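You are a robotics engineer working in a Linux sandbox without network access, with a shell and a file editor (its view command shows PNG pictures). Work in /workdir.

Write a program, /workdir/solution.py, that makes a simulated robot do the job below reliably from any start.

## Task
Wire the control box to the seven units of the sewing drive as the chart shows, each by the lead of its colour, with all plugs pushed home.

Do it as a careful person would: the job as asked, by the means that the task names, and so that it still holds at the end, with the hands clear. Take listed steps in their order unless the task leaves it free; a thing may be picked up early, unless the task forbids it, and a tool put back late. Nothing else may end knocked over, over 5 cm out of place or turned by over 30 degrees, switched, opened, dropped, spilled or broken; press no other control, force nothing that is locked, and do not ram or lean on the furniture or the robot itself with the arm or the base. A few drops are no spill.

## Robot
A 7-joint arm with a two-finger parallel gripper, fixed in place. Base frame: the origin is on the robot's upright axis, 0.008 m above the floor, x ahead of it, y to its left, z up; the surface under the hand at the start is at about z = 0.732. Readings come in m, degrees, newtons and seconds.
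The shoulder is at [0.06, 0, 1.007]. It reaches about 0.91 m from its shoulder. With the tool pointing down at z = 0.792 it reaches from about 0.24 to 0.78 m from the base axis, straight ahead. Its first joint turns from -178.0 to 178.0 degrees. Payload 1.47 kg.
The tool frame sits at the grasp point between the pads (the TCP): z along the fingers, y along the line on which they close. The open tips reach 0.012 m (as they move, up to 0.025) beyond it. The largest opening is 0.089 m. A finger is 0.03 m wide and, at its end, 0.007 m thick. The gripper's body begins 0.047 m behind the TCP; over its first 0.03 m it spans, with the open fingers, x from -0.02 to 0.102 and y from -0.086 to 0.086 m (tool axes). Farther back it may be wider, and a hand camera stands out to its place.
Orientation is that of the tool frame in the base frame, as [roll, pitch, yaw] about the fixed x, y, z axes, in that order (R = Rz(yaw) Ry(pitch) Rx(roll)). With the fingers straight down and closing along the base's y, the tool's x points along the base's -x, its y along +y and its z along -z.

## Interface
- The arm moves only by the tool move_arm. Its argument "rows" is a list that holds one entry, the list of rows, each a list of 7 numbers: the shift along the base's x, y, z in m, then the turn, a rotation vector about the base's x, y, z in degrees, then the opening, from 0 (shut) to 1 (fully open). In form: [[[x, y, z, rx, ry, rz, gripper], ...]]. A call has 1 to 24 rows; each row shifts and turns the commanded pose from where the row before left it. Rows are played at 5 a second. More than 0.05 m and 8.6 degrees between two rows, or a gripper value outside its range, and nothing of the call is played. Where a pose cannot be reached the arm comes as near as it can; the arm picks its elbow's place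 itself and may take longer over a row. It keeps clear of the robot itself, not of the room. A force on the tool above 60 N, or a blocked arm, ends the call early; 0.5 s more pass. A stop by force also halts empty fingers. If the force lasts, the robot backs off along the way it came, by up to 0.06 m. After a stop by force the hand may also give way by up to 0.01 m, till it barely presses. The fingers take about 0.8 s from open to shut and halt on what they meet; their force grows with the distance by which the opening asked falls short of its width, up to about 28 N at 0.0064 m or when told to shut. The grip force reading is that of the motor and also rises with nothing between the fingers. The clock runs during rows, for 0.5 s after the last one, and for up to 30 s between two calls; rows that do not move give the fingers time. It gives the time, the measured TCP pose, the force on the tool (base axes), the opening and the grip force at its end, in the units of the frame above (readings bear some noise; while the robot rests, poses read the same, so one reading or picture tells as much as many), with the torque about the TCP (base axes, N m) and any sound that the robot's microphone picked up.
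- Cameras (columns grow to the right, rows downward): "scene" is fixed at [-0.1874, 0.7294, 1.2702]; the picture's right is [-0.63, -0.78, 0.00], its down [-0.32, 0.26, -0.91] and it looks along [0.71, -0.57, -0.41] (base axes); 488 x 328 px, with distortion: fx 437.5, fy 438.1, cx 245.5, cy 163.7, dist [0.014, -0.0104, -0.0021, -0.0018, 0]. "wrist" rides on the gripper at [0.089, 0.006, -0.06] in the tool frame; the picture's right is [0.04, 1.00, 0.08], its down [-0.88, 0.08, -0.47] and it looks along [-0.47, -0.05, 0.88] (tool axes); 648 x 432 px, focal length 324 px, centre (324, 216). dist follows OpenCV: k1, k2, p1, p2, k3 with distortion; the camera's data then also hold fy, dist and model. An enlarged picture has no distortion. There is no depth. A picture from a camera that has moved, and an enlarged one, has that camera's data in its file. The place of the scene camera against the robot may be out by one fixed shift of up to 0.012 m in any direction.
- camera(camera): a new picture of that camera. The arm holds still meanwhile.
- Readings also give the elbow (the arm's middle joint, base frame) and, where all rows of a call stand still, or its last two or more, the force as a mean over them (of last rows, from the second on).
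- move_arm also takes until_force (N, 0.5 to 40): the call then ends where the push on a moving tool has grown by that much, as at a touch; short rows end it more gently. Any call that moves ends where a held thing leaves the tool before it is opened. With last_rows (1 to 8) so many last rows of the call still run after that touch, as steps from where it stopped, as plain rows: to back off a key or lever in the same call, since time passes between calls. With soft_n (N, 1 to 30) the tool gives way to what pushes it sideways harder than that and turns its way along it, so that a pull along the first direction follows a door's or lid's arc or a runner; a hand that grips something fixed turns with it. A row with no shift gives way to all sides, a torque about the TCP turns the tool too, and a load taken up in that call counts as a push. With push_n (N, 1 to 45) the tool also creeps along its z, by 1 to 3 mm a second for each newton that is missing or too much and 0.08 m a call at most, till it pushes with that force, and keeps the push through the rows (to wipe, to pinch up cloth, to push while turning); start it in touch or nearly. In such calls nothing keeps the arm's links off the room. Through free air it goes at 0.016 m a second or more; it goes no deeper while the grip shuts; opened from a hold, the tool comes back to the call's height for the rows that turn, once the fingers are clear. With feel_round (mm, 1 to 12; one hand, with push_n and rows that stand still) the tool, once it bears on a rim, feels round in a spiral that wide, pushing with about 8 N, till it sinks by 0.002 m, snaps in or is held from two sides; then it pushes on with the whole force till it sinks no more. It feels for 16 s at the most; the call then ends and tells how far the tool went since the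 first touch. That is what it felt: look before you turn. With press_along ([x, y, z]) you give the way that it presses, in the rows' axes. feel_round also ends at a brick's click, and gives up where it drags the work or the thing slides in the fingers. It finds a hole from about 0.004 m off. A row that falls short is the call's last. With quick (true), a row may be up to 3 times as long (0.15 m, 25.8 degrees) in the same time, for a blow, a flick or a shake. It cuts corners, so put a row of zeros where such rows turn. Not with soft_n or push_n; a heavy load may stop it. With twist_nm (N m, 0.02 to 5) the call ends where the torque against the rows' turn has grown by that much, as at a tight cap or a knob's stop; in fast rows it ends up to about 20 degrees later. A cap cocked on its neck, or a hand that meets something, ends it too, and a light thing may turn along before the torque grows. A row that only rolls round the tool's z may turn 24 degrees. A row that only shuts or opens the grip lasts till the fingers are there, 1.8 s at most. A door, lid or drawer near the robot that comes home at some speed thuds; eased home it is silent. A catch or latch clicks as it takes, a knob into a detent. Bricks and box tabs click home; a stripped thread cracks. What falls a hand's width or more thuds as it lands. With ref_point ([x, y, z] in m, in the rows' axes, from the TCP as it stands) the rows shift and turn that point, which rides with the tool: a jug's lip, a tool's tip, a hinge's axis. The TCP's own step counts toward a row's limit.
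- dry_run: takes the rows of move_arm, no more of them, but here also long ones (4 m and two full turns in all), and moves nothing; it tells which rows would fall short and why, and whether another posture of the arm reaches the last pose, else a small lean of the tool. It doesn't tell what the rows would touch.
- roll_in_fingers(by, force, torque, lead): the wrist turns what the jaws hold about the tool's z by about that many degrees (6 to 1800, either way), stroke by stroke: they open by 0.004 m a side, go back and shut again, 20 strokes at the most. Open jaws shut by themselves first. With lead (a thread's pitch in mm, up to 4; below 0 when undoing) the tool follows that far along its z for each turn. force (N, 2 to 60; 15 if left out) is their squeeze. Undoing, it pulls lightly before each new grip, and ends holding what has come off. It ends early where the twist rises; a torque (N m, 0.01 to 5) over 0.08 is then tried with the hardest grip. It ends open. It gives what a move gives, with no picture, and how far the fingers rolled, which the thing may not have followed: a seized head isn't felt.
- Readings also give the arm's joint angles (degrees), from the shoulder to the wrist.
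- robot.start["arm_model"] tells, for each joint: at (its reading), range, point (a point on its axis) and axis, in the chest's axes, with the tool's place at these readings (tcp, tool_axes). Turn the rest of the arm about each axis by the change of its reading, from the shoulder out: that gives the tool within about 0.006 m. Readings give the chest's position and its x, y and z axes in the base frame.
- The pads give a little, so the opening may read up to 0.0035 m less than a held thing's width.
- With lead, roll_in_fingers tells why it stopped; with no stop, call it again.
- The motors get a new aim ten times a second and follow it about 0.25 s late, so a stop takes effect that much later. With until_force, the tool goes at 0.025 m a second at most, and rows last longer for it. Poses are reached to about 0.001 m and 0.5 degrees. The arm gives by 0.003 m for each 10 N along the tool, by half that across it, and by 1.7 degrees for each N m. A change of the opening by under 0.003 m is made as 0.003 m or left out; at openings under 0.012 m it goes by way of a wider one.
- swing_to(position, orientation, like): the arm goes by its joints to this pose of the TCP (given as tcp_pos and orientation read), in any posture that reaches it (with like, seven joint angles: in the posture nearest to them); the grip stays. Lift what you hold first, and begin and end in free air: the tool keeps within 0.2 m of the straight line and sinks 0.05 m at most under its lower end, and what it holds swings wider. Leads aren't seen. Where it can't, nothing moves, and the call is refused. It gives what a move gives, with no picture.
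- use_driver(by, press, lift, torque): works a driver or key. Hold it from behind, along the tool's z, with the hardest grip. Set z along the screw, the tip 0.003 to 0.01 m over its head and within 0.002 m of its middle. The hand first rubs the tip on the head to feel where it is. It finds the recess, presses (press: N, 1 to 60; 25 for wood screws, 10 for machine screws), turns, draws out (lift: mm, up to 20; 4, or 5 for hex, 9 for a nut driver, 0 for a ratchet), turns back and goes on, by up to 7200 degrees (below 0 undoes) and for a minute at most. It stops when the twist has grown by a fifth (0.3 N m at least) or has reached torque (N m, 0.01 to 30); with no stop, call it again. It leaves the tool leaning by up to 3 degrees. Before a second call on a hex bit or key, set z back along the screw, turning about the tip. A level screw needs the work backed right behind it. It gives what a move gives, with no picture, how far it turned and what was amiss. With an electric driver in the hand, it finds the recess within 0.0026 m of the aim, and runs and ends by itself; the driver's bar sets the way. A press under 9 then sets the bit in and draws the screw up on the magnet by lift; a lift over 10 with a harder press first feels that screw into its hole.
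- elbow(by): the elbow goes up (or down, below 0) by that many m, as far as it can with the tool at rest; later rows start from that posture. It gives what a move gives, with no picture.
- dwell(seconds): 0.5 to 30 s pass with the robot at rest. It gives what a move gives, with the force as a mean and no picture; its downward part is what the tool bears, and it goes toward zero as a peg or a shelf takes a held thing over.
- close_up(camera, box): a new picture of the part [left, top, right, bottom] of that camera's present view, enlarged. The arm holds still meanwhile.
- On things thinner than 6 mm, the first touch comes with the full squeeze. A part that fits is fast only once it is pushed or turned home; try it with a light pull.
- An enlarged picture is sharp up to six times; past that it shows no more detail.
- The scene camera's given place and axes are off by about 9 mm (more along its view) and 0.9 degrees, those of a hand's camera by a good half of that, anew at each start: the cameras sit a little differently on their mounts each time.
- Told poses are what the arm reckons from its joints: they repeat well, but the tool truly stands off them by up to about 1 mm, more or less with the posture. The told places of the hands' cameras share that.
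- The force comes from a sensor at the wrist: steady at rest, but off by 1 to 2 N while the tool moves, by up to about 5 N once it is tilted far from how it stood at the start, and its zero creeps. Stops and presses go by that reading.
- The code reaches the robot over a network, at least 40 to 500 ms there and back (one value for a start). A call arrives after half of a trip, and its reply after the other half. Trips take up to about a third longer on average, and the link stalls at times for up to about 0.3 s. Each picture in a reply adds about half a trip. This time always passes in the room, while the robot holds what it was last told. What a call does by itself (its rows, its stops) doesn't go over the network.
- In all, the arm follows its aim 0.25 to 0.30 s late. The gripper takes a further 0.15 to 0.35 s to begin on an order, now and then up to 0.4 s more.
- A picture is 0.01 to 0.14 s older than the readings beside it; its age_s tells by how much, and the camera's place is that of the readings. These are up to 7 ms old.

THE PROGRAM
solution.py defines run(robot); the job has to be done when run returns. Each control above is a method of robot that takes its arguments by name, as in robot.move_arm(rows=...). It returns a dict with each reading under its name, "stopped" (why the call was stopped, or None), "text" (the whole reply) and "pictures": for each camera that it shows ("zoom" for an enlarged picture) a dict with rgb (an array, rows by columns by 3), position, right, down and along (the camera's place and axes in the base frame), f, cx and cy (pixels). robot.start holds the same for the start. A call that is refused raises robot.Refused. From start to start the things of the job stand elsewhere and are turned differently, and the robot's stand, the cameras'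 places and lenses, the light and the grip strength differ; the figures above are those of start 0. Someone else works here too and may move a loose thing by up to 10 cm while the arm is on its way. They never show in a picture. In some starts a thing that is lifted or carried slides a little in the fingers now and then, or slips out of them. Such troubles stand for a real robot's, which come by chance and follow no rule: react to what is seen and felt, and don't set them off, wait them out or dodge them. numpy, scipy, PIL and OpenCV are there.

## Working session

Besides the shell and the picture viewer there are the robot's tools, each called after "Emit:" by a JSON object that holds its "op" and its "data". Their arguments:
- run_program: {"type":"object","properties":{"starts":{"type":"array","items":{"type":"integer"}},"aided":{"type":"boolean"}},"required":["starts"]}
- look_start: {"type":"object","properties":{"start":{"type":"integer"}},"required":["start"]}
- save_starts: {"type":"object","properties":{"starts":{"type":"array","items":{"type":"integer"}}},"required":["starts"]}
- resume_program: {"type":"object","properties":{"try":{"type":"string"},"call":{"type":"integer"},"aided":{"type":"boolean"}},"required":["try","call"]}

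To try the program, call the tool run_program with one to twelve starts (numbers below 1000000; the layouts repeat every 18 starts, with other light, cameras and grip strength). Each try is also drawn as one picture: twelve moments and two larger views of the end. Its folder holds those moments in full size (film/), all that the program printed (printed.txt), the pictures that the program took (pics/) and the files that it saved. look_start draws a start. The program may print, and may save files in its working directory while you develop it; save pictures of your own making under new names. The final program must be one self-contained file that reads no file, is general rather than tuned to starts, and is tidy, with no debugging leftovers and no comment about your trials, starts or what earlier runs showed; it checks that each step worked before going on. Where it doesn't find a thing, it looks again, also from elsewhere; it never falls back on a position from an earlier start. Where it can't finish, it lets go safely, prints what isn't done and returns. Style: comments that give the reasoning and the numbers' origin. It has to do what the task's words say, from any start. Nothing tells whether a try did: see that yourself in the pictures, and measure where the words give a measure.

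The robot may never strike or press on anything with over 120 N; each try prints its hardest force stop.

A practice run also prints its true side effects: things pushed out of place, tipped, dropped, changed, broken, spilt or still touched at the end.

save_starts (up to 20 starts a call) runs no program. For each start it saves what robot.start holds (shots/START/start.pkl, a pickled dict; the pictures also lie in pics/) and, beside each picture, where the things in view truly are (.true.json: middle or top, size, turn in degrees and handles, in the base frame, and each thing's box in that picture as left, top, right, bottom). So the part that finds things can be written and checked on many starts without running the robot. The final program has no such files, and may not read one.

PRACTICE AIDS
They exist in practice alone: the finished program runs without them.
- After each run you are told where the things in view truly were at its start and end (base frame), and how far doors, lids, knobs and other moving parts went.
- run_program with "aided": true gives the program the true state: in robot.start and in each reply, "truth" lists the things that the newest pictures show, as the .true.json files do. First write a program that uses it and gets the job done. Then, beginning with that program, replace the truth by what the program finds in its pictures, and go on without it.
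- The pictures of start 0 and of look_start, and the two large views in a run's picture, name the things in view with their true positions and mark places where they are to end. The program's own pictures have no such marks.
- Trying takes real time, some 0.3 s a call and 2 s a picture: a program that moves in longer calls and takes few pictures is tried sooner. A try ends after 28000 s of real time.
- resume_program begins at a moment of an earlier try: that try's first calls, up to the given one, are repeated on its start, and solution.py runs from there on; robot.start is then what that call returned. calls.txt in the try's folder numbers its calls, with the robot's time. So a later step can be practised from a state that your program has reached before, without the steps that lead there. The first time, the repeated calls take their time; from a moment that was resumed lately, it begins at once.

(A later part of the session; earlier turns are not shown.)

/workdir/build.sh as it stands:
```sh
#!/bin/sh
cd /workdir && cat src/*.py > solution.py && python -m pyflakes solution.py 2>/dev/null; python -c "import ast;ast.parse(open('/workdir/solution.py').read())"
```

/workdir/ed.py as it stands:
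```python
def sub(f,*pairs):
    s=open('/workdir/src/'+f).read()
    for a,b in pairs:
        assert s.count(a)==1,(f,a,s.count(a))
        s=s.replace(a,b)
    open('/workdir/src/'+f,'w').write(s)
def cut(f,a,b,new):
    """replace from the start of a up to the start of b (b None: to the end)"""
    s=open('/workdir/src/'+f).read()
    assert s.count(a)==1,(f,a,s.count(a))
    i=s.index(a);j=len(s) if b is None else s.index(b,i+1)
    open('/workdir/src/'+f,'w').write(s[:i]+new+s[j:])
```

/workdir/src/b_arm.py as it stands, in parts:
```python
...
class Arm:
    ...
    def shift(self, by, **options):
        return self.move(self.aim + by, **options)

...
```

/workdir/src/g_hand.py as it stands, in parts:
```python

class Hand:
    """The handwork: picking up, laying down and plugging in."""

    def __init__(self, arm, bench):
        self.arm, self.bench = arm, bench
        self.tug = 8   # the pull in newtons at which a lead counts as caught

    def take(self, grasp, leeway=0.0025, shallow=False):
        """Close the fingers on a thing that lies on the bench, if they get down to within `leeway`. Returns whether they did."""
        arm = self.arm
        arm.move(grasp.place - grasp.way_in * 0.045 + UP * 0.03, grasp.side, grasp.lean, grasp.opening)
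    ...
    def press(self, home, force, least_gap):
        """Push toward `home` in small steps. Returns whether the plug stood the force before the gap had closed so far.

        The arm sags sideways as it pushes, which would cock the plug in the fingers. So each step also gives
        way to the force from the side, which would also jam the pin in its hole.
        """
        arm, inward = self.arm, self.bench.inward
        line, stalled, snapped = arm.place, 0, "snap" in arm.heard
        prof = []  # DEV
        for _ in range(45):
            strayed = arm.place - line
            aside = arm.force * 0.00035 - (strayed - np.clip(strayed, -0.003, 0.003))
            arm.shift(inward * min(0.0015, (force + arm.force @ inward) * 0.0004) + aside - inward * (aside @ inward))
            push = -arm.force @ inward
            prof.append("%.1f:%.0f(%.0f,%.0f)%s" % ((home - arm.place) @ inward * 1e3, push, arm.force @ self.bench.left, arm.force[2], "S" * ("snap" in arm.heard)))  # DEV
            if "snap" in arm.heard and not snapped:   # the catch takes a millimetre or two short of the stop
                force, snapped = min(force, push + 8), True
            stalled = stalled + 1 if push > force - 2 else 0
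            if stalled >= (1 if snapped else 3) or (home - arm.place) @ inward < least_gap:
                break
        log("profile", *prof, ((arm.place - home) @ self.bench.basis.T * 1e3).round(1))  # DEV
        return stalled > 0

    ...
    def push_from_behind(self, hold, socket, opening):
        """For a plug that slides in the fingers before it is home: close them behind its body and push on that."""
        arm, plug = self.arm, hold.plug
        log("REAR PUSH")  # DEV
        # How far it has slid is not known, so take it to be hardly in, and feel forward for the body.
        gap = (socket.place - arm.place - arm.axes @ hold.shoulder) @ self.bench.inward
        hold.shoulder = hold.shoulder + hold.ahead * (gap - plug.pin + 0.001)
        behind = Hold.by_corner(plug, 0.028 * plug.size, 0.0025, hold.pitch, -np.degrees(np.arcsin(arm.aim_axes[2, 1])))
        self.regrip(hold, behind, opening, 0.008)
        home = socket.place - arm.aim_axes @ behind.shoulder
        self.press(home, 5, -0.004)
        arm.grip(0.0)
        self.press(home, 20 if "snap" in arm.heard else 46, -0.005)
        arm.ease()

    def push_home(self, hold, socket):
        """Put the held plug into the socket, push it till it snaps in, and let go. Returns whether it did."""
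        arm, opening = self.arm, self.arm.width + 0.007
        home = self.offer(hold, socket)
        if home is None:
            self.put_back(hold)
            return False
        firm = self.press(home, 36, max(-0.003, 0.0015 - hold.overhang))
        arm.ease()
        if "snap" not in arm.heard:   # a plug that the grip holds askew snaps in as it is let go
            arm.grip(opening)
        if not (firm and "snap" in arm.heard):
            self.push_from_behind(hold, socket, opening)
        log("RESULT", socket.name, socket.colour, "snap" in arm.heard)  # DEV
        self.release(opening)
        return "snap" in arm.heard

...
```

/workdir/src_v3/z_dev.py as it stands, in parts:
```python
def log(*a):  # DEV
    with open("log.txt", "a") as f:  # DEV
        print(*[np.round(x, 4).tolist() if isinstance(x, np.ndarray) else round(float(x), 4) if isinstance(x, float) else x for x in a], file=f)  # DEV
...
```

```bash
cd /workdir && cat src/f_grasp.py src/f_hold.py; grep '^profile' runs/024_start15/log.txt | cut -c1-900; cat ev.py
```

```text
TIP = 0.0249      # how far the finger tips reach beyond the TCP at narrow openings
CORNER = np.array([0.015, 0.0, TIP])   # their corner on the camera's side
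LEAST_PITCH = 7   # while plugging in, the camera is over the housing: this lifts it clear of the lamp's neck
CORD = 0.0045     # a cord's thickness
SLACK = 0.42      # how far apart a lead's ends may be taken: its cord is about 0.47 long


def hand_outline(opening):
    """Points on the outside of the fingers, their knuckles and the gripper's body up to the wrist, in the tool frame."""
    half = opening / 2
    # Half the size along x and y, and the height over the tips.
    profile = np.array([(0.015, half + 0.007, 0), (0.015, half + 0.014, 0.012), (0.015, half + 0.014, 0.048), (0.008, 0.046, 0.06),
                        (0.008, 0.06, 0.067), (0.008, 0.06, 0.072), (0.028, 0.042, 0.072), (0.028, 0.042, 0.15), (0.05, 0.05, 0.2), (0.05, 0.05, 0.3)])
    x, y, height = np.concatenate([np.linspace(a, b, 8) for a, b in zip(profile, profile[1:])]).T
    return np.concatenate([np.stack([i * x, j * y, TIP - height], 1) for i in (-1, -0.33, 0.33, 1) for j in (-1, -0.33, 0.33, 1)])


class Grasp:
    """The hand with its fingers down on the bench, on either side of a point on the axis of a plug or a cord."""

    def __init__(self, bench, point, side, width, pitch=0.0, roll=0.0):
        self.bench, self.point, self.side, self.width, self.pitch, self.roll = bench, point, side, width, pitch, roll
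        self.lean = leaning(pitch, roll)
        self.axes = hand_axes(side, self.lean)
        self.way_in = turn(heading(side), roll) @ -UP
        self.opening = width + 0.007
        self.place = self.place_at(self.opening)

    def place_at(self, opening):
        """Where the TCP is when the lowest corner of the fingers, open that far, meets the bench."""
        rise = 0.015 * abs(self.axes[2, 0]) + (opening / 2 + 0.007) * abs(self.axes[2, 1])
        tips = self.point + self.way_in * (self.bench.origin[2] + rise - self.point[2]) / self.way_in[2]
        return tips - TIP * self.axes[:, 2]

    def possible(self, arm):
        """Whether the arm gets there, with the hand clear of the housings (0.081 high) and of the lamp and the chart behind them."""
        if abs(wrap(self.side - bearing(self.place))) > 168:
            return False
        if min(arm.spare_reach(self.place - self.way_in * lift, self.axes) for lift in (0, 0.04)) < 0.005:
            return False
        left, out, up = self.bench.locate(self.place + hand_outline(self.opening) @ self.axes.T).T
        # A plug in its socket stands out 0.045 with its sleeve.
        if any(np.any((np.abs(left - plugged) < 0.007) & (out < 0.048) & (up < 0.052)) for plugged in self.bench.plugged):
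            return False
        return out[up < 0.083].min() > 0.002 and out[up < 0.2].min() > -0.05 and out.min() > -0.15

    def clutter(self, layout, colour):
        """The square millimetres of leads that the fingers would come down on, or sweep up as they close. Plugs count fourfold."""
        slope = np.radians(max(self.pitch, 1.0))
        heel = -0.015 * np.cos(slope)
        along = np.arange(heel - 0.002 - 0.005 * np.tan(slope), heel + min(0.032, 0.007 / np.tan(slope)), 0.001)
        aside = np.arange(0.0, self.opening / 2 + 0.0085, 0.001)
        aside = np.concatenate([aside, -aside[1:]])
        cells = layout.cells(self.point + along[:, None, None] * heading(self.side) + aside[:, None] * heading(self.side + 90))
        own = (layout.maps[colour][cells] > 0.5) & (np.abs(aside) > self.width / 2 + 0.004)
        other = sum(layer[cells] for name, layer in layout.maps.items() if name != colour) > 0.5
        bodies = sum(layer[cells] for name, layer in layout.bodies.items() if name != colour) > 0
        return int(np.sum(own + np.maximum(other, 4 * bodies) * (np.abs(aside) > self.width / 2)))


def plug_grasp(bench, plug, pitch, roll=0.0):
    """The grip for plugging in: the fingers end 5.5 mm behind the plug's shoulder, so that they stay off the face."""
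    return Grasp(bench, plug.shoulder - plug.ahead * (0.0055 + 0.015 * np.cos(np.radians(pitch))), plug.pointing, plug.width, pitch, roll)


def pitch_for(arm, bench, socket):
    """The least pitch of a grip on the bench with which the arm reaches the socket. None if there is none."""
    plug = Plug(socket.colour, socket.kind, bench.size).at(bench.at(0, 0.2, 0.006), 0.0)
    for pitch in range(LEAST_PITCH, 38, 3):
        grasp = plug_grasp(bench, plug, pitch)
        if Hold.from_bench(plug, grasp, grasp.place).seat(arm, bench, socket, 0.016):
            return pitch
    return None


def attitudes(pitches, most_roll):
    """Pairs of pitch and roll, the most upright first. Roll costs more, as it leaves a shallower grip."""
    return sorted(((pitch, roll) for pitch in pitches for roll in range(-most_roll, most_roll + 1, 4)), key=lambda a: abs(a[0]) + 2 * abs(a[1]))


class Hold:
    """How a plug sits between the fingers: its shoulder in the tool frame, and the hand's lean when the plug is level."""

    def __init__(self, plug, shoulder, pitch, roll=0.0):
        self.plug, self.shoulder, self.pitch, self.roll = plug, shoulder, pitch, roll

    @classmethod
    def from_bench(cls, plug, grasp, place):
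        """After a grasp with the TCP at this place. The fingers push the plug into their middle."""
        shoulder = np.array([*plug.shoulder[:2], grasp.bench.origin[2] + plug.height / 2]) - place
        closing = grasp.axes[:, 1]
        return cls(plug, grasp.axes.T @ (shoulder - plug.across * (shoulder @ closing) / (plug.across @ closing)), grasp.pitch)

    @classmethod
    def by_corner(cls, plug, behind, below, pitch, roll):
        """With the front corner of the finger tips that far behind the shoulder and below the plug's axis."""
        return cls(plug, CORNER + turn((0, -1, 0), pitch) @ (behind, 0, -below), pitch, roll)

    @property
    def ahead(self):
        return turn((0, -1, 0), self.pitch)[:, 0]

    @property
    def overhang(self):
        """How far the shoulder is ahead of the fingers."""
        return (self.shoulder - CORNER) @ self.ahead

    def seat(self, arm, bench, socket, spare=0.012):
        """The hand's place and roll with the plug home, or None if that is out of reach. A round plug may be rolled."""
        for more in (0,) if self.plug.kind == "flat" else range(0, 31, 5):
            roll = self.roll + more * socket.outward
            axes = hand_axes(bench.facing, leaning(self.pitch, roll))
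            if arm.spare_reach(socket.place - axes @ self.shoulder, axes) > spare:
                return socket.place - axes @ self.shoulder, roll
        return None

    def front_edges(self):
        """The edges of the pin and the shoulder that the camera sees, as short strokes: along, aside, up."""
        length, width, height, tip_width, tip_height = self.plug.size * np.array(PINS[self.plug.kind])

        def arc(along, diameter, reach, count):
            angles = np.radians(np.linspace(-reach, reach, count))
            return np.stack([along + 0 * angles, diameter / 2 * np.sin(angles), diameter / 2 * np.cos(angles)], 1)

        if self.plug.kind == "flat":
            top, creases = height / 2, ((0, height), (length - NOSE, height), (length, tip_height), (length, -tip_height))
            lines = [np.linspace((along, -0.4 * tip_width, up / 2), (along, 0.4 * tip_width, up / 2), 8) for along, up in creases]
        else:
            top, lines = 0.0, [arc(0, self.plug.width, 145, 24), arc(0, width, 80, 8), arc(length, tip_width, 180, 15)]
        lines += [np.linspace((0.002, aside, top), (length - NOSE, aside, top), 6) for aside in (-width / 2, width / 2)]
        return np.concatenate([np.stack([line[:-1], line[1:]], 1) for line in lines])

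    def measure(self, view, place, axes):
        """Fit those edges to a picture, as the plug may have lain aslant or slid. Returns whether they fit."""
        picture = cv2.GaussianBlur(np.log(view.rgb + np.float32(30)), (0, 0), 0.8)
        shoulder, across, edges = place + axes @ self.shoulder, axes[:, 1], self.front_edges()
        ray = unit(shoulder - view.place)
        slides = np.stack([np.cross(across, ray), across, ray])

        def scores(poses):
            pitch = np.radians(poses[:, 3:])
            ahead = np.cos(pitch) * axes[:, 0] + np.sin(pitch) * axes[:, 2]
            frames = turn((1, 0, 0), -self.roll) @ np.stack([ahead, across + 0 * ahead, np.cross(across, ahead)], 1)
            strokes = view.pixel((shoulder + poses[:, :3] @ slides)[:, None, None] + edges @ frames[:, None]) - 0.5
            normals = (strokes[:, :, 1] - strokes[:, :, 0])[..., ::-1] * (1, -1)
            normals *= 1.5 / np.linalg.norm(normals, axis=-1, keepdims=True)
            one, other = (cv2.remap(picture, (strokes.mean(2) + way * normals).astype(np.float32), None, cv2.INTER_LINEAR) for way in (-1, 1))
            contrast = np.linalg.norm(one - other, axis=-1)
            return (contrast / (contrast + 0.15)).mean(1)

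        def best_near(pose, steps, counts):
            poses = pose + np.stack(np.meshgrid(*(np.arange(-n, n + 1) * step for step, n in zip(steps, counts))), -1).reshape(-1, 4)
            return poses[scores(poses).argmax()]

        fits = []
        for farther in (-0.002, 0.001):
            pose = best_near(np.array([0, 0, farther, self.pitch]), (2e-4, 2.5e-4, 0, 2), (30, 3, 0, 13))
            for size in (1, 1, 0.5):
                pose = best_near(pose, size * np.array([8e-5, 8e-5, 1e-3, 1]), (2, 2, 2, 3))
            fits.append(pose)
        merits = scores(np.array(fits))
        pose = fits[merits.argmax()]
        log("held", self.plug.colour, pose[:3] * 1e3, pose[3] - self.pitch, float(merits.max()))  # DEV
        # The distance is too uncertain to use. Of all the slides that look alike, one along the plug is likeliest.
        self.shoulder, self.pitch = self.shoulder + self.ahead * pose[0] / (axes @ self.ahead @ slides[0]), pose[3]
        return merits.max() > 0.42
profile 13.9:0(-0,0) 12.6:0(-0,0) 11.9:1(1,-2) 11.2:5(-0,-1) 11.2:7(-1,1) 11.1:6(-1,-0) [-0.1, 11.1, -1.4]
profile 0.0:9(-1,1) 0.0:11(-1,2) -0.1:14(-1,3) -0.1:15(-1,2) -0.2:13(1,-0) -0.2:15(-0,1) -0.2:16(-1,2) -0.3:13(0,-1) [-0.2, -0.3, 0.5]
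profile 14.0:0(0,0) 13.0:1(-0,-0) 11.5:2(0,-4) 11.0:5(-1,-2) 11.0:7(-2,0) 11.0:5(-1,-1) [-0.1, 11.0, -0.5]
profile 0.1:8(-1,1) -0.8:9(-1,1) -2.0:11(-1,2) [0.0, -2.0, -0.1]
profile 8.6:12(-0,1) 7.8:13(-1,1) 7.4:14(-0,1) 6.9:16(-0,1) 6.2:18(-1,2) 5.9:21(-1,2) 5.5:23(-1,2) 5.4:23(-1,1) 5.2:25(-0,0) 3.4:26(-0,1) 1.5:24(0,-0)S 1.4:28(0,1)S 1.3:30(-1,2)S 1.3:32(-0,2)S [-0.1, 1.3, 0.0]
profile 9.8:0(0,0) 8.4:-0(0,0) 7.3:0(0,-0) 5.6:0(0,0) 3.9:1(-0,-0) 2.5:-0(0,0) 1.8:2(-1,-0) 0.5:4(-0,1) 0.4:4(-0,0) 0.3:5(-1,1) [1.0, 0.3, 0.6]
profile 0.3:8(-1,1) 0.3:10(-1,2) 0.2:12(-0,2) 0.0:15(-1,2) -0.1:18(-1,3) -1.5:17(-0,2) -1.6:18(-1,1) -1.7:21(-1,2) -1.8:23(-1,3) -1.9:25(-1,2) -2.1:27(-1,2) -2.3:30(-1,2) -2.3:33(-1,3) -2.4:35(-1,2) -2.5:36(-0,1) -2.5:37(0,3) -2.5:37(0,3) -2.6:38(0,4) -2.6:38(1,4) -2.7:38(1,4) -2.8:38(2,3) -2.9:38(1,3) -3.0:38(1,4) -3.4:2(-0,1) -3.2:5(-1,2) -3.2:7(-0,2) -3.3:10(-0,3) -3.5:13(-1,3) -3.6:15(-0,2) -3.7:17(-1,3) -3.8:19(-1,2) -3.9:20(-0,1) -3.9:23(-0,2) -3.9:25(-0,1) -4.0:28(-1,2) -4.1:30(-2,3) -4.2:32(-0,2) -4.3:33(-1,2) -4.4:35(-1,1) -4.6:37(-1,2) -4.6:38(-0,4) -4.7:38(0,4) -4.8:38(0,3) -4.8:38(1,3) -4.9:38(0,4) [-0.0, -4.9, 2.9]
import sys,glob,re,collections
for run in sorted(glob.glob('/workdir/runs/'+sys.argv[1]+'*'),key=lambda r:int(r.split('start')[-1])):
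    T=open(run+'/log.txt').read().splitlines()
    L=[l for l in T if not l.startswith('    ')]
    c=collections.Counter()
    for l in L:
        for k in ('=====','by body','by cord','REAR','CARRY HIGH','CARRY FAILED','SNAG','HELD FAST','plug in','TURN','UNSEATED','HOP','LOST'):
            if l.startswith(k): c[k]+=1
        if re.match(r'close \w+ \[\]',l): c['blind']+=1
        if l.startswith('RESULT') and l.endswith('False'): c['nosnap']+=1
        if l.startswith('plan') and ' True ' in l: c['edge']+=1
    hard=[l for l in T if 'stopped' in l and 'changed b' not in l and l.startswith('    ')]
    print(run.split('/')[-1],dict(c),'hard',len(hard) or '')
```

```bash
cd /workdir && for d in runs/021_* runs/022_*; do grep -A60 'REAR PUSH' $d/log.txt | grep '^profile\|^RESULT\|REAR' | cut -c1-420 | head -8; done
```

```text
REAR PUSH
profile 10.9:0(-0,0) 9.7:0(-0,0) 8.3:0(-0,0) 6.9:1(-0,0) 6.1:3(-0,0) 5.2:5(0,0) 5.0:4(-1,-0) 5.0:4(-1,-1) [0.9, 5.0, -0.6]
profile 5.0:8(1,1) 4.5:9(1,1) 3.4:10(1,1) 2.0:10(1,1) 1.5:12(1,1) 1.5:14(1,2) -0.4:10(-0,-1)S -1.1:14(0,0)S -1.2:16(1,2)S [0.7, -1.2, -0.4]
RESULT the unit for port 7 purple True
REAR PUSH
profile 10.5:-0(0,-0) 9.8:-0(0,-0) 8.2:-0(0,0) 6.5:-0(-0,-0) 5.0:0(-0,-0) 4.3:2(0,-0) 3.8:4(-0,0) 3.8:4(-0,0) 3.8:5(0,0) [0.7, 3.8, -2.6]
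profile 3.6:8(-0,1) 3.2:9(0,1) 1.8:10(-0,1) 0.2:10(-0,1) -0.8:10(0,0)S -1.6:13(-1,2)S -1.4:15(-1,2)S -1.6:19(-1,3)S [0.6, -1.6, -1.8]
RESULT port 3 yellow True
REAR PUSH
profile 10.3:-0(0,-0) 8.7:-0(0,-0) 7.2:-0(0,0) 5.4:-0(0,0) 4.2:-0(-0,0) 3.0:-0(0,0) 1.2:0(0,0) -0.1:0(0,0) -2.5:-0(0,0) -3.5:-0(-0,0) -5.1:-0(0,0) [1.7, -5.1, -2.9]
profile -6.1:-0(0,0) [1.2, -6.1, -3.0]
RESULT the unit for port 7 purple False
REAR PUSH
profile 9.1:1(-0,-0) 8.1:1(0,-0) 6.4:1(-0,0) 5.4:1(0,-0) 5.1:4(0,1) 4.9:6(0,1) 4.7:4(-0,-0) [0.3, 4.7, -0.8]
profile 4.6:8(1,2) 4.5:10(1,2) 4.3:12(1,2) 4.1:14(1,1) 4.0:16(2,2) 4.0:17(1,2) 3.2:21(2,3) 3.1:21(0,2) -1.5:16(-1,3)S -1.6:19(0,3)S -1.7:22(-1,4)S -1.8:24(-0,5)S [0.4, -1.8, 3.5]
RESULT the unit for port 7 purple True
REAR PUSH
profile 11.1:0(0,0) 9.7:0(0,0) 7.6:0(0,0) 6.3:0(-0,0) 4.9:-0(-0,0) 3.5:0(-0,0) 3.2:3(-0,0) 3.2:4(-0,0) 3.2:4(-0,0) 3.0:6(-0,0) [-0.7, 3.0, -0.9]
profile 2.8:8(1,1) 2.7:12(1,2) 2.4:13(1,2) 2.4:15(1,2) 2.0:16(0,2) -2.5:12(-0,0)S -2.6:15(1,2)S -2.6:17(1,2)S -2.7:19(2,2)S [-0.3, -2.7, 0.9]
RESULT the unit for port 7 purple True
REAR PUSH
profile 10.5:-0(0,0) 8.7:0(0,0) 7.1:-0(0,0) 5.5:0(0,0) 4.4:0(0,0) 3.6:3(-0,1) 3.6:3(-0,0) 3.5:4(-0,1) [-0.1, 3.5, -0.0]
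profile 3.4:10(-0,5) 3.3:12(-1,5) 3.1:14(-1,3) 2.9:16(-0,3) 1.2:16(-1,2) -2.6:11(-1,1)S -2.7:14(-2,3)S -2.8:17(-3,2)S [-0.3, -2.8, 5.6]
RESULT port 3 yellow True
REAR PUSH
profile 11.0:1(-0,0) 8.8:2(0,0) 7.6:1(-0,0) 6.4:1(-0,0) 5.3:1(-0,0) 3.6:2(0,-1) 3.2:4(1,-0) 3.2:4(1,0) 3.1:5(1,0) [-2.1, 3.1, -0.5]
profile 2.9:9(2,1) 2.9:10(2,1) 2.1:11(1,1) 1.8:14(2,1) 1.7:15(1,1) -0.5:12(-0,-1) -2.3:13(0,0)S -2.3:16(1,2)S -2.4:20(2,3)S [-2.1, -2.4, -1.5]
RESULT the unit for port 7 purple True
REAR PUSH
profile 10.9:-0(0,0) 9.4:-0(0,0) 7.6:-0(0,0) 6.2:-0(-0,1) 4.8:-0(0,0) 4.1:1(0,0) 3.7:4(1,0) 3.6:5(1,0) 3.5:5(1,-0) [-0.6, 3.5, -0.7]
profile 3.8:7(-0,1) 3.2:10(0,1) 2.7:12(-0,1) 2.5:15(-1,2) 2.4:16(-0,1) 2.3:20(-1,4) 2.2:24(-1,4) 2.1:25(-0,2) 2.0:28(-0,3) 1.7:30(-0,3) -2.9:23(1,1)S -3.1:25(0,0)S -3.2:29(0,2)S [-0.1, -3.2, 1.1]
RESULT port 3 yellow True
REAR PUSH
profile 11.4:0(1,0) 9.6:0(0,0) 8.0:0(-0,0) 7.0:1(-0,1) 6.3:2(0,1) 5.4:3(-0,1) 4.9:4(-0,0) 4.6:4(-0,0) [0.3, 4.6, -0.1]
profile 4.7:7(1,0) 4.7:10(2,2) 4.3:12(1,2) 3.9:14(1,2) 3.8:15(0,1) 3.2:17(1,2) 3.0:19(1,2) 2.6:21(1,2) 2.5:22(1,1) -1.8:17(-0,-1)S -1.8:19(-0,-0)S -1.9:22(1,1)S -2.0:26(2,3)S [0.0, -2.0, 0.6]
RESULT the unit for port 7 purple True
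REAR PUSH
profile 11.2:0(0,0) 9.8:0(0,0) 8.2:1(0,0) 7.4:1(-0,-0) 6.3:3(0,0) 5.9:3(0,0) 4.9:4(0,-0) [1.1, 4.9, -1.3]
profile 4.5:7(-1,2) 4.8:9(-1,2) 4.5:11(-1,2) 4.2:13(-0,1) 3.8:15(-1,2) 3.4:17(-1,1) 3.3:18(-1,1) 2.9:20(0,0) 2.5:22(-1,1) 2.2:24(-1,1) 2.1:27(-1,3) 2.0:29(-1,2) 1.7:31(-1,2) -2.2:27(-1,1)S -2.3:29(-1,2)S -2.3:32(-1,2)S -2.4:32(0,0)S -2.5:35(-0,2)S [0.5, -2.5, -0.5]
RESULT port 3 yellow True
REAR PUSH
profile 11.5:-0(-0,0) 9.7:-0(0,0) 8.0:-0(-0,0) 6.8:0(-0,0) 5.6:1(-0,0) 3.9:3(0,1) 3.8:4(0,1) 3.8:5(-0,1) 3.7:4(-0,-0) [0.1, 3.7, 0.2]
profile 3.7:6(1,1) 3.3:9(1,1) 2.8:9(0,0) 2.6:13(2,2) 2.2:13(1,1) -1.6:9(-0,-1)S -1.7:11(-0,0)S -1.7:14(-1,2)S -1.9:16(-1,1)S [-0.3, -1.9, 1.0]
RESULT the unit for port 7 purple True
REAR PUSH
profile 11.4:-0(-0,0) 8.8:-0(-0,0) 8.0:1(-0,0) 7.1:2(-0,-0) 6.1:3(-0,0) 5.0:4(-0,0) 5.0:4(-0,-0) 5.0:3(-0,-0) [0.2, 5.0, -1.1]
profile 4.5:8(-1,1) 4.3:10(-1,1) 4.2:12(-1,1) 3.6:16(-1,2) 3.4:16(-0,1) 3.4:19(-1,2) 3.3:21(-1,3) 3.2:24(-1,3) 3.0:28(-1,3) 2.9:28(-1,2) 2.8:31(-1,3) -2.3:24(-0,1)S -2.3:28(-1,2)S -2.4:30(-1,2)S -2.5:31(-2,1)S [-0.3, -2.5, 0.8]
RESULT port 3 yellow True
REAR PUSH
profile 10.8:-1(0,0) 9.3:-0(-0,0) 7.7:-0(-0,0) 5.7:-0(-0,0) 5.3:2(-0,0) 5.2:3(-0,0) 5.1:4(-0,0) 5.1:5(1,1) [-0.6, 5.1, -0.7]
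profile 5.0:9(1,2) 4.9:11(1,1) 4.3:13(1,2) 4.2:15(0,1) 3.8:16(1,2) 3.7:18(0,2) 3.6:21(1,3) 2.6:22(0,2) 2.5:22(0,1) -1.6:20(0,1)S -1.7:22(1,2)S -1.8:24(1,2)S -1.9:25(1,2)S -2.1:29(2,3)S [-0.3, -2.1, 1.6]
RESULT the unit for port 7 purple True
REAR PUSH
profile 10.9:-0(0,-0) 9.0:-0(0,-0) 7.4:0(0,0) 6.6:-0(0,-0) 4.7:2(0,0) 4.6:3(0,0) 4.3:4(-0,0) 4.2:5(0,-0) [0.3, 4.2, -2.0]
profile 4.3:7(-0,1) 4.2:9(-0,1) 4.0:12(-1,2) 3.7:13(-0,1) 3.5:15(-1,2) 3.1:17(-1,1) 2.9:20(-1,1) 2.8:21(-0,2) 2.7:24(-1,2) 2.6:27(-1,3) 1.2:26(-0,0) 1.1:29(-1,2) -2.7:24(-0,1)S -2.7:27(-0,2)S -2.8:30(-0,3)S -2.9:31(-0,2)S [0.0, -2.9, -0.3]
RESULT port 3 yellow True
REAR PUSH
profile 10.8:0(0,0) 9.2:0(0,0) 7.8:2(0,-0) 7.2:3(0,0) 6.6:3(0,0) 6.2:3(0,0) 6.0:3(1,-0) [0.5, 6.0, -1.1]
profile 5.3:7(0,1) 5.2:10(0,2) 4.8:11(1,1) 3.4:12(0,1) 3.3:14(1,2) 3.2:16(1,2) 3.1:18(1,1) 0.8:16(0,-0) -1.0:15(-0,-0)S -1.1:19(0,1)S -1.1:22(1,2)S [0.3, -1.1, -1.4]
RESULT the unit for port 7 purple True
REAR PUSH
profile 11.2:0(-0,0) 9.9:-0(0,0) 8.5:0(0,0) 7.1:0(0,0) 5.4:0(0,0) 5.2:3(-0,0) 5.1:5(-0,0) 4.8:6(-1,0) 4.8:5(-0,0) [2.2, 4.8, -1.1]
profile 4.8:7(-1,0) 4.5:10(-1,1) 4.0:12(-1,1) 3.6:12(-0,0) 3.2:16(-1,1) 3.0:18(-1,2) 2.8:18(-0,1) 2.4:20(-1,1) 2.0:22(-0,0) 1.9:25(-2,2) 1.7:28(-1,2) -2.1:23(-1,1)S -2.2:26(-1,2)S -2.3:28(-2,2)S -2.4:30(-1,2)S [0.7, -2.4, -0.3]
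RESULT port 3 yellow True
REAR PUSH
profile 9.1:-0(-0,0) 8.5:-0(0,0) 6.4:0(0,0) 5.2:-0(-0,0) 4.0:1(1,-0) 3.7:4(2,0) 3.8:4(1,-0) 3.6:6(1,0) [-1.0, 3.6, -1.4]
profile 3.5:6(1,0) 2.8:7(1,0) 2.8:11(2,1) 2.5:14(2,2) -1.4:9(0,-0)S -1.5:11(1,0)S -1.6:16(3,2)S [-0.6, -1.6, -1.3]
RESULT the unit for port 7 purple True
REAR PUSH
profile 11.1:-0(0,-0) 9.6:0(-0,-0) 8.0:0(0,-0) 6.8:0(-0,-0) 4.6:0(0,-0) 3.9:0(0,0) 3.5:3(-1,-0) 3.4:4(-0,0) 3.4:4(-0,0) [-0.0, 3.4, -1.3]
profile 3.2:7(-0,1) 3.1:11(-1,2) 2.9:12(-0,2) 2.9:16(-1,3) 2.8:18(-0,3) 2.4:20(-1,2) -2.1:13(0,0)S -2.2:16(-0,2)S -2.3:19(1,1)S [-0.3, -2.3, 0.3]
RESULT port 3 yellow True
REAR PUSH
profile 11.7:0(0,0) 9.2:0(0,-0) 8.1:0(0,0) 6.7:0(0,0) 5.4:-0(0,-0) 3.3:0(-0,0) 2.3:0(0,1) 2.1:3(0,1) 2.0:5(-0,1) 2.0:5(-0,1) [0.3, 2.0, 0.3]
profile 2.1:7(-1,2) 2.0:11(-1,2) 1.9:12(-1,2) 1.7:15(-0,3) 1.6:18(0,2) 0.3:17(0,1) -1.4:17(-0,1)S -1.4:20(-1,3)S -1.4:22(-0,2)S -1.7:24(-0,2)S [0.7, -1.7, 1.0]
RESULT port 3 yellow True
REAR PUSH
profile 11.5:-0(0,0)S 9.8:-0(0,0)S 8.2:0(0,-0)S 6.9:-0(0,0)S 5.7:-0(-0,0)S 4.0:0(0,-0)S 2.4:-0(-0,0)S 0.4:-0(0,0)S -0.1:2(-0,0)S -0.2:4(0,1)S [0.3, -0.2, -0.2]
profile -0.1:8(-1,2)S -0.1:11(-1,2)S -0.3:12(-1,2)S -0.3:15(-1,3)S -0.4:17(-1,2)S -0.5:18(-1,2)S [-0.0, -0.5, 0.1]
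RESULT the unit for port 3 yellow True
REAR PUSH
profile 10.9:-1(-0,-0)S 8.9:0(-0,-0)S 6.9:-0(-0,0)S 6.3:0(-0,-0)S 4.5:-1(0,0)S 3.1:-0(0,0)S 1.5:-0(0,-0)S -0.3:-0(0,-0)S -0.7:2(-1,1)S -0.8:4(-1,2)S [0.9, -0.8, -1.3]
profile -1.0:6(-1,2)S -1.1:7(-1,1)S -1.1:10(-1,2)S -1.2:12(-2,3)S -1.4:14(-1,2)S -1.5:15(-1,1)S -1.5:17(-2,2)S -2.4:17(-0,0)S -2.4:19(-1,1)S [0.3, -2.4, -0.7]
RESULT the unit for port 3 yellow True
REAR PUSH
profile 9.6:-1(-1,-1)S 8.3:0(-1,-1)S 7.3:1(-1,-1)S 6.6:3(-1,-1)S [-1.3, 6.6, -4.0]
profile 6.5:5(-0,-1)S 6.2:8(0,0)S 6.1:10(-1,-0)S 5.9:13(-1,1)S 5.5:16(-0,2)S 5.4:17(-1,2)S 5.2:19(-0,1)S [-1.8, 5.2, -6.3]
RESULT port 7 purple True
REAR PUSH
profile 10.0:-1(-0,0)S 9.1:-0(-0,-0)S 7.5:-1(-0,-0)S 6.2:-1(-0,0)S 4.5:-0(-0,-0)S 3.3:0(0,0)S 2.2:2(1,0)S 0.8:2(1,0)S 0.3:3(2,0)S 0.3:4(2,1)S [-1.7, 0.3, -1.3]
profile 0.5:9(-0,2)S 0.4:12(-1,2)S 0.3:13(-1,2)S 0.2:16(-0,2)S 0.1:18(-1,3)S [-1.0, 0.1, -0.8]
RESULT the unit for port 3 yellow True
REAR PUSH
profile 7.0:1(-0,0)S 6.2:1(0,-0)S 3.5:0(-0,-0)S 2.6:0(-0,-0)S 0.7:1(0,-0)S -0.3:1(-0,-0)S -1.4:2(0,-0)S -1.7:5(1,1)S [-0.3, -1.7, -1.5]
profile -1.6:7(1,1)S -1.7:9(0,2)S -1.8:13(0,2)S -1.8:15(1,3)S -2.2:16(0,1)S -2.2:19(1,2)S [-0.1, -2.2, -1.2]
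RESULT the unit for port 6 orange True
REAR PUSH
profile 11.7:-0(0,0) 10.3:-1(0,0) 8.9:-0(-0,0) 7.4:-0(0,0) 5.4:-0(0,0) 4.3:-0(-0,0) 2.4:0(-0,0) 1.4:0(0,0) -0.5:0(1,-0) -1.8:2(2,1) -2.1:4(1,1) -2.0:4(1,1) -2.1:4(2,0) [-1.5, -2.1, 2.1]
profile -1.9:9(1,4) -2.0:10(1,4) -2.4:12(1,3) -2.6:12(1,2) -2.4:17(0,4) -2.9:17(0,2) -2.8:20(0,2) -3.0:23(-1,2) -3.1:25(-1,3) -3.3:28(-1,4) -3.4:29(-0,1) -3.4:33(-0,3) -3.5:34(-0,2) -3.7:37(0,4) -3.8:35(1,2) -3.8:36(-0,4) -3.9:36(0,3) -4.0:36(1,3) -4.1:37(1,4) -4.1:37(1,4) -4.2:35(1,2) -4.0:5(1,3) -4.0:5(0,1) -4.2:9(0,2) -4.3:10(1,2) -4.5:12(-0,3) -4.7:16(-0,3) -4.8:17(-0,2) -5.0:19(-0,2) -5.1:22(0,3) [-0.1, -5.1, 7.
RESULT port 3 yellow False
```

```bash
cd /workdir && cat > snapf.py <<'E'
import sys,glob,re,collections
out=collections.defaultdict(list)
for pre in sys.argv[1:]:
  for run in sorted(glob.glob('/workdir/runs/'+pre+'*')):
    col=None; row=[]
    for l in open(run+'/log.txt'):
        if l.startswith('plug in'):
            col=re.search(r'(blue|green|yellow|red|white|orange|purple)',l).group(1); done=False
        if l.startswith('profile') and 'S' in l and col and not done:
            it=re.findall(r'(-?[\d.]+):(-?\d+)\([^)]*\)(S?)',l)
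            pre_=[int(f) for g,f,s in it if not s]
            if pre_: out[col].append(max(pre_)); row.append(col[0]+str(max(pre_)))
            done=True
    print(run.split('/')[-1],' '.join(sorted(row)))
E
python3 snapf.py 021 022
```

```text
021_start1 b5 b5 g6 g7 o9 p5 p5 r5 r7 w5 w5 y11 y6
021_start10 b10 b11 g6 o14 p11 p14 r15 r9 w14 w9 y10 y6
021_start12 b18 b30 g11 g14 o11 o9 p13 p21 r13 r17 w16 w17 y11 y27
021_start13 b13 b19 g13 g15 o10 o11 p16 p17 r11 r18 w11 w17 y12 y16
021_start2 b11 b17 g15 g18 o16 o17 p14 p15 r15 r18 w15 w16 y14 y30
021_start3 b18 b19 g19 g24 o14 o19 p17 p22 r19 r20 w21 w21 y22 y31
021_start4 b14 b22 g21 g22 o15 o21 p13 p15 r17 r21 w20 w23 y26 y31
021_start5 b15 b19 g19 g21 o21 o23 p21 p22 r20 r21 w19 w22 y19 y29
021_start7 b23 b24 g21 g25 o20 o24 p17 p18 r20 r24 w19 w19 y27 y28
021_start8 b11 b7 g10 g7 o12 o12 p14 p9 r11 r8 w11 w12 y11 y20
022_start0 b11 b9 g10 g13 o10 o13 p9 p9 r10 r9 w10 w9 y9 y9
022_start10 b10 b10 g10 g6 o15 p12 p9 r14 r9 w14 w9 y11 y6
022_start11 b11 b12 g12 g20 o15 o9 p12 p13 r16 r8 w10 w15 y11 y11
022_start13 b15 b19 g14 g19 o10 o12 p11 p17 r10 r18 w11 w17 y11 y13
022_start14 b17 b19 g24 g29 o18 o25 p20 p26 r18 r19 w21 w22 y18
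022_start15 b18 g21 g22 o19 o22 p16 r18 r19 w15 w19 y23
022_start16 b16 b17 g21 g21 o14 o23 p19 p22 r19 r20 w18 w21 y23
022_start17 b24 b9 g9 g9 o12 o9 p10 p9 r9 r9 w9 w9 y10 y9
022_start3 b14 b16 g18 g19 o14 o20 p17 p20 r20 r20 w20 w23 y21 y30
022_start5 b16 b34 g19 g20 o21 o24 p14 p18 r18 r21 w19 w20 y18 y28
022_start6 b14 b20 g16 g19 o15 o21 p10 p13 r10 r19 w14 w18 y18 y19
022_start9 b15 b5 g6 g7 o4 o8 p11 p5 r4 r5 y5 y6
```

```bash
cd /workdir && grep -n -A75 'REAR PUSH' runs/024_start15/log.txt | cut -c1-230 | sed -n 28,46p
```

```text
196-    mv 1088.3 [0.514, 0.2165, 0.8098] [179.7, -4.6, 2.5] F [-27.1, -2.3, 1.1] M [0.02, 0.49, 0.05] w 0.0075 [6, 18, 20, 124, -14, 35, 34]   
197-    mv 1089.5 [0.5142, 0.2164, 0.8101] [179.6, -4.3, 2.6] F [-30.6, -3.0, 1.4] M [0.01, 0.57, 0.05] w 0.0075 [6, 19, 20, 124, -14, 36, 34]   
198-    mv 1090.7 [0.5143, 0.2163, 0.8102] [179.6, -4.2, 2.7] F [-33.1, -3.2, 2.1] M [0.02, 0.58, 0.06] w 0.0075 [6, 19, 20, 124, -14, 36, 34]   
199-    mv 1092.0 [0.5144, 0.2162, 0.8102] [179.6, -3.9, 2.7] F [-34.7, -2.6, 1.4] M [0.03, 0.62, 0.02] w 0.0075 [6, 19, 20, 123, -14, 36, 34]   
200-    mv 1093.2 [0.5145, 0.2162, 0.8103] [179.6, -3.7, 2.7] F [-35.9, -2.1, 0.7] M [0.05, 0.66, 0.0] w 0.0075 [6, 19, 20, 123, -14, 37, 34]   
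201-    mv 1094.5 [0.5145, 0.2162, 0.8103] [179.6, -3.6, 2.7] F [-37.4, -1.8, 2.3] M [0.05, 0.69, -0.03] w 0.0075 [6, 19, 20, 123, -14, 37, 33]   
202-    mv 1095.7 [0.5145, 0.2163, 0.8103] [179.5, -3.5, 2.7] F [-37.1, -2.0, 2.0] M [0.05, 0.68, -0.02] w 0.0075 [6, 19, 20, 123, -14, 37, 33]   
203-    mv 1097.0 [0.5146, 0.2163, 0.8103] [179.5, -3.3, 2.7] F [-38.2, -1.9, 3.4] M [0.07, 0.69, -0.03] w 0.0075 [6, 19, 20, 123, -14, 37, 33]   
204-    mv 1098.2 [0.5146, 0.2163, 0.8103] [179.5, -3.1, 2.8] F [-38.5, -1.1, 3.4] M [0.06, 0.7, -0.01] w 0.0075 [6, 19, 20, 122, -14, 38, 33]   
205-    mv 1099.6 [0.5147, 0.2163, 0.8104] [179.4, -3.0, 2.8] F [-38.3, -1.2, 3.1] M [0.06, 0.69, -0.01] w 0.0075 [6, 19, 20, 122, -14, 38, 33]   
206-    mv 1100.9 [0.5148, 0.2163, 0.8105] [179.3, -2.7, 2.9] F [-38.0, -0.4, 2.6] M [0.08, 0.68, -0.02] w 0.0075 [6, 19, 20, 122, -14, 38, 33]   
207-    mv 1102.2 [0.5149, 0.2163, 0.8105] [179.3, -2.6, 2.9] F [-37.8, -0.6, 2.3] M [0.08, 0.7, 0.0] w 0.0075 [6, 20, 20, 122, -14, 38, 33]   
208-    mv 1103.5 [0.5149, 0.2164, 0.8106] [179.2, -2.4, 2.9] F [-38.4, -1.5, 3.5] M [0.06, 0.7, -0.01] w 0.0075 [6, 20, 20, 122, -14, 39, 33]   
209-    mv 1105.3 [0.5153, 0.2164, 0.8108] [179.1, -1.8, 2.8] F [-2.4, -1.2, 0.6] M [0.04, -0.05, -0.07] w 0.0075 [6, 20, 20, 121, -13, 40, 32]  stopped in row 2: the arm was blocked; the command {'stops so far': 1}
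210-    mv 1106.5 [0.5151, 0.2164, 0.8105] [179.1, -2.1, 2.8] F [-5.6, -1.6, 1.5] M [0.07, -0.01, -0.05] w 0.0075 [6, 20, 20, 121, -13, 39, 33]   {'stops so far': 1}
211-    mv 1107.8 [0.5152, 0.2163, 0.8107] [179.0, -1.8, 2.9] F [-7.3, -1.2, 0.8] M [0.06, 0.05, -0.04] w 0.0075 [6, 20, 20, 121, -13, 40, 32]   {'stops so far': 1}
212-    mv 1109.1 [0.5153, 0.2163, 0.8107] [179.0, -1.7, 3.0] F [-9.9, -1.2, 1.9] M [0.06, 0.08, -0.06] w 0.0075 [6, 20, 20, 121, -13, 40, 32]   {'stops so far': 1}
213-    mv 1110.4 [0.5154, 0.2164, 0.8109] [178.9, -1.4, 3.0] F [-12.8, -2.7, 1.9] M [0.03, 0.09, -0.08] w 0.0075 [6, 20, 20, 121, -13, 40, 32]   {'stops so far': 1}
214-    mv 1111.6 [0.5155, 0.2164, 0.811] [178.9, -1.2, 3.1] F [-15.4, -1.6, 1.6] M [0.04, 0.18, -0.1] w 0.0075 [6, 20, 20, 120, -13, 41, 32]   {'stops so far': 1}
```

```bash
cd /workdir && cat > /tmp/e.py <<'E'
from ed import *
sub('src/g_hand.py',
("""            arm.shift(inward * min(0.0015, (force + arm.force @ inward) * 0.0004) + aside - inward * (aside @ inward))
""","""            if not arm.shift(inward * min(0.0015, (force + arm.force @ inward) * 0.0004) + aside - inward * (aside @ inward)):
                return True
"""),
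("""        self.press(home, 20 if "snap" in arm.heard else 46, -0.005)
""","""        self.press(home, 20 if "snap" in arm.heard else MOST_PUSH, -0.005)
"""),
("firm = self.press(home, 36, max(","firm = self.press(home, MOST_PUSH, max("),
("""

class Hand:""","""

MOST_PUSH = 37   # newtons: under a harder level push the wrist gives way


class Hand:"""))
E
python3 -c "import sys;sys.path.insert(0,'.');exec(open('/tmp/e.py').read())" && ./build.sh && python3 -c "import solution" && cp -r src src_v4
```

```text
Traceback (most recent call last):
  File "<string>", line 1, in <module>
    import sys;sys.path.insert(0,'.');exec(open('/tmp/e.py').read())
                                      ~~~~^^^^^^^^^^^^^^^^^^^^^^^^^^
  File "<string>", line 2, in <module>
  File "/workdir/ed.py", line 2, in sub
    s=open('/workdir/src/'+f).read()
      ~~~~^^^^^^^^^^^^^^^^^^^
FileNotFoundError: [Errno 2] No such file or directory: '/workdir/src/src/g_hand.py'
```

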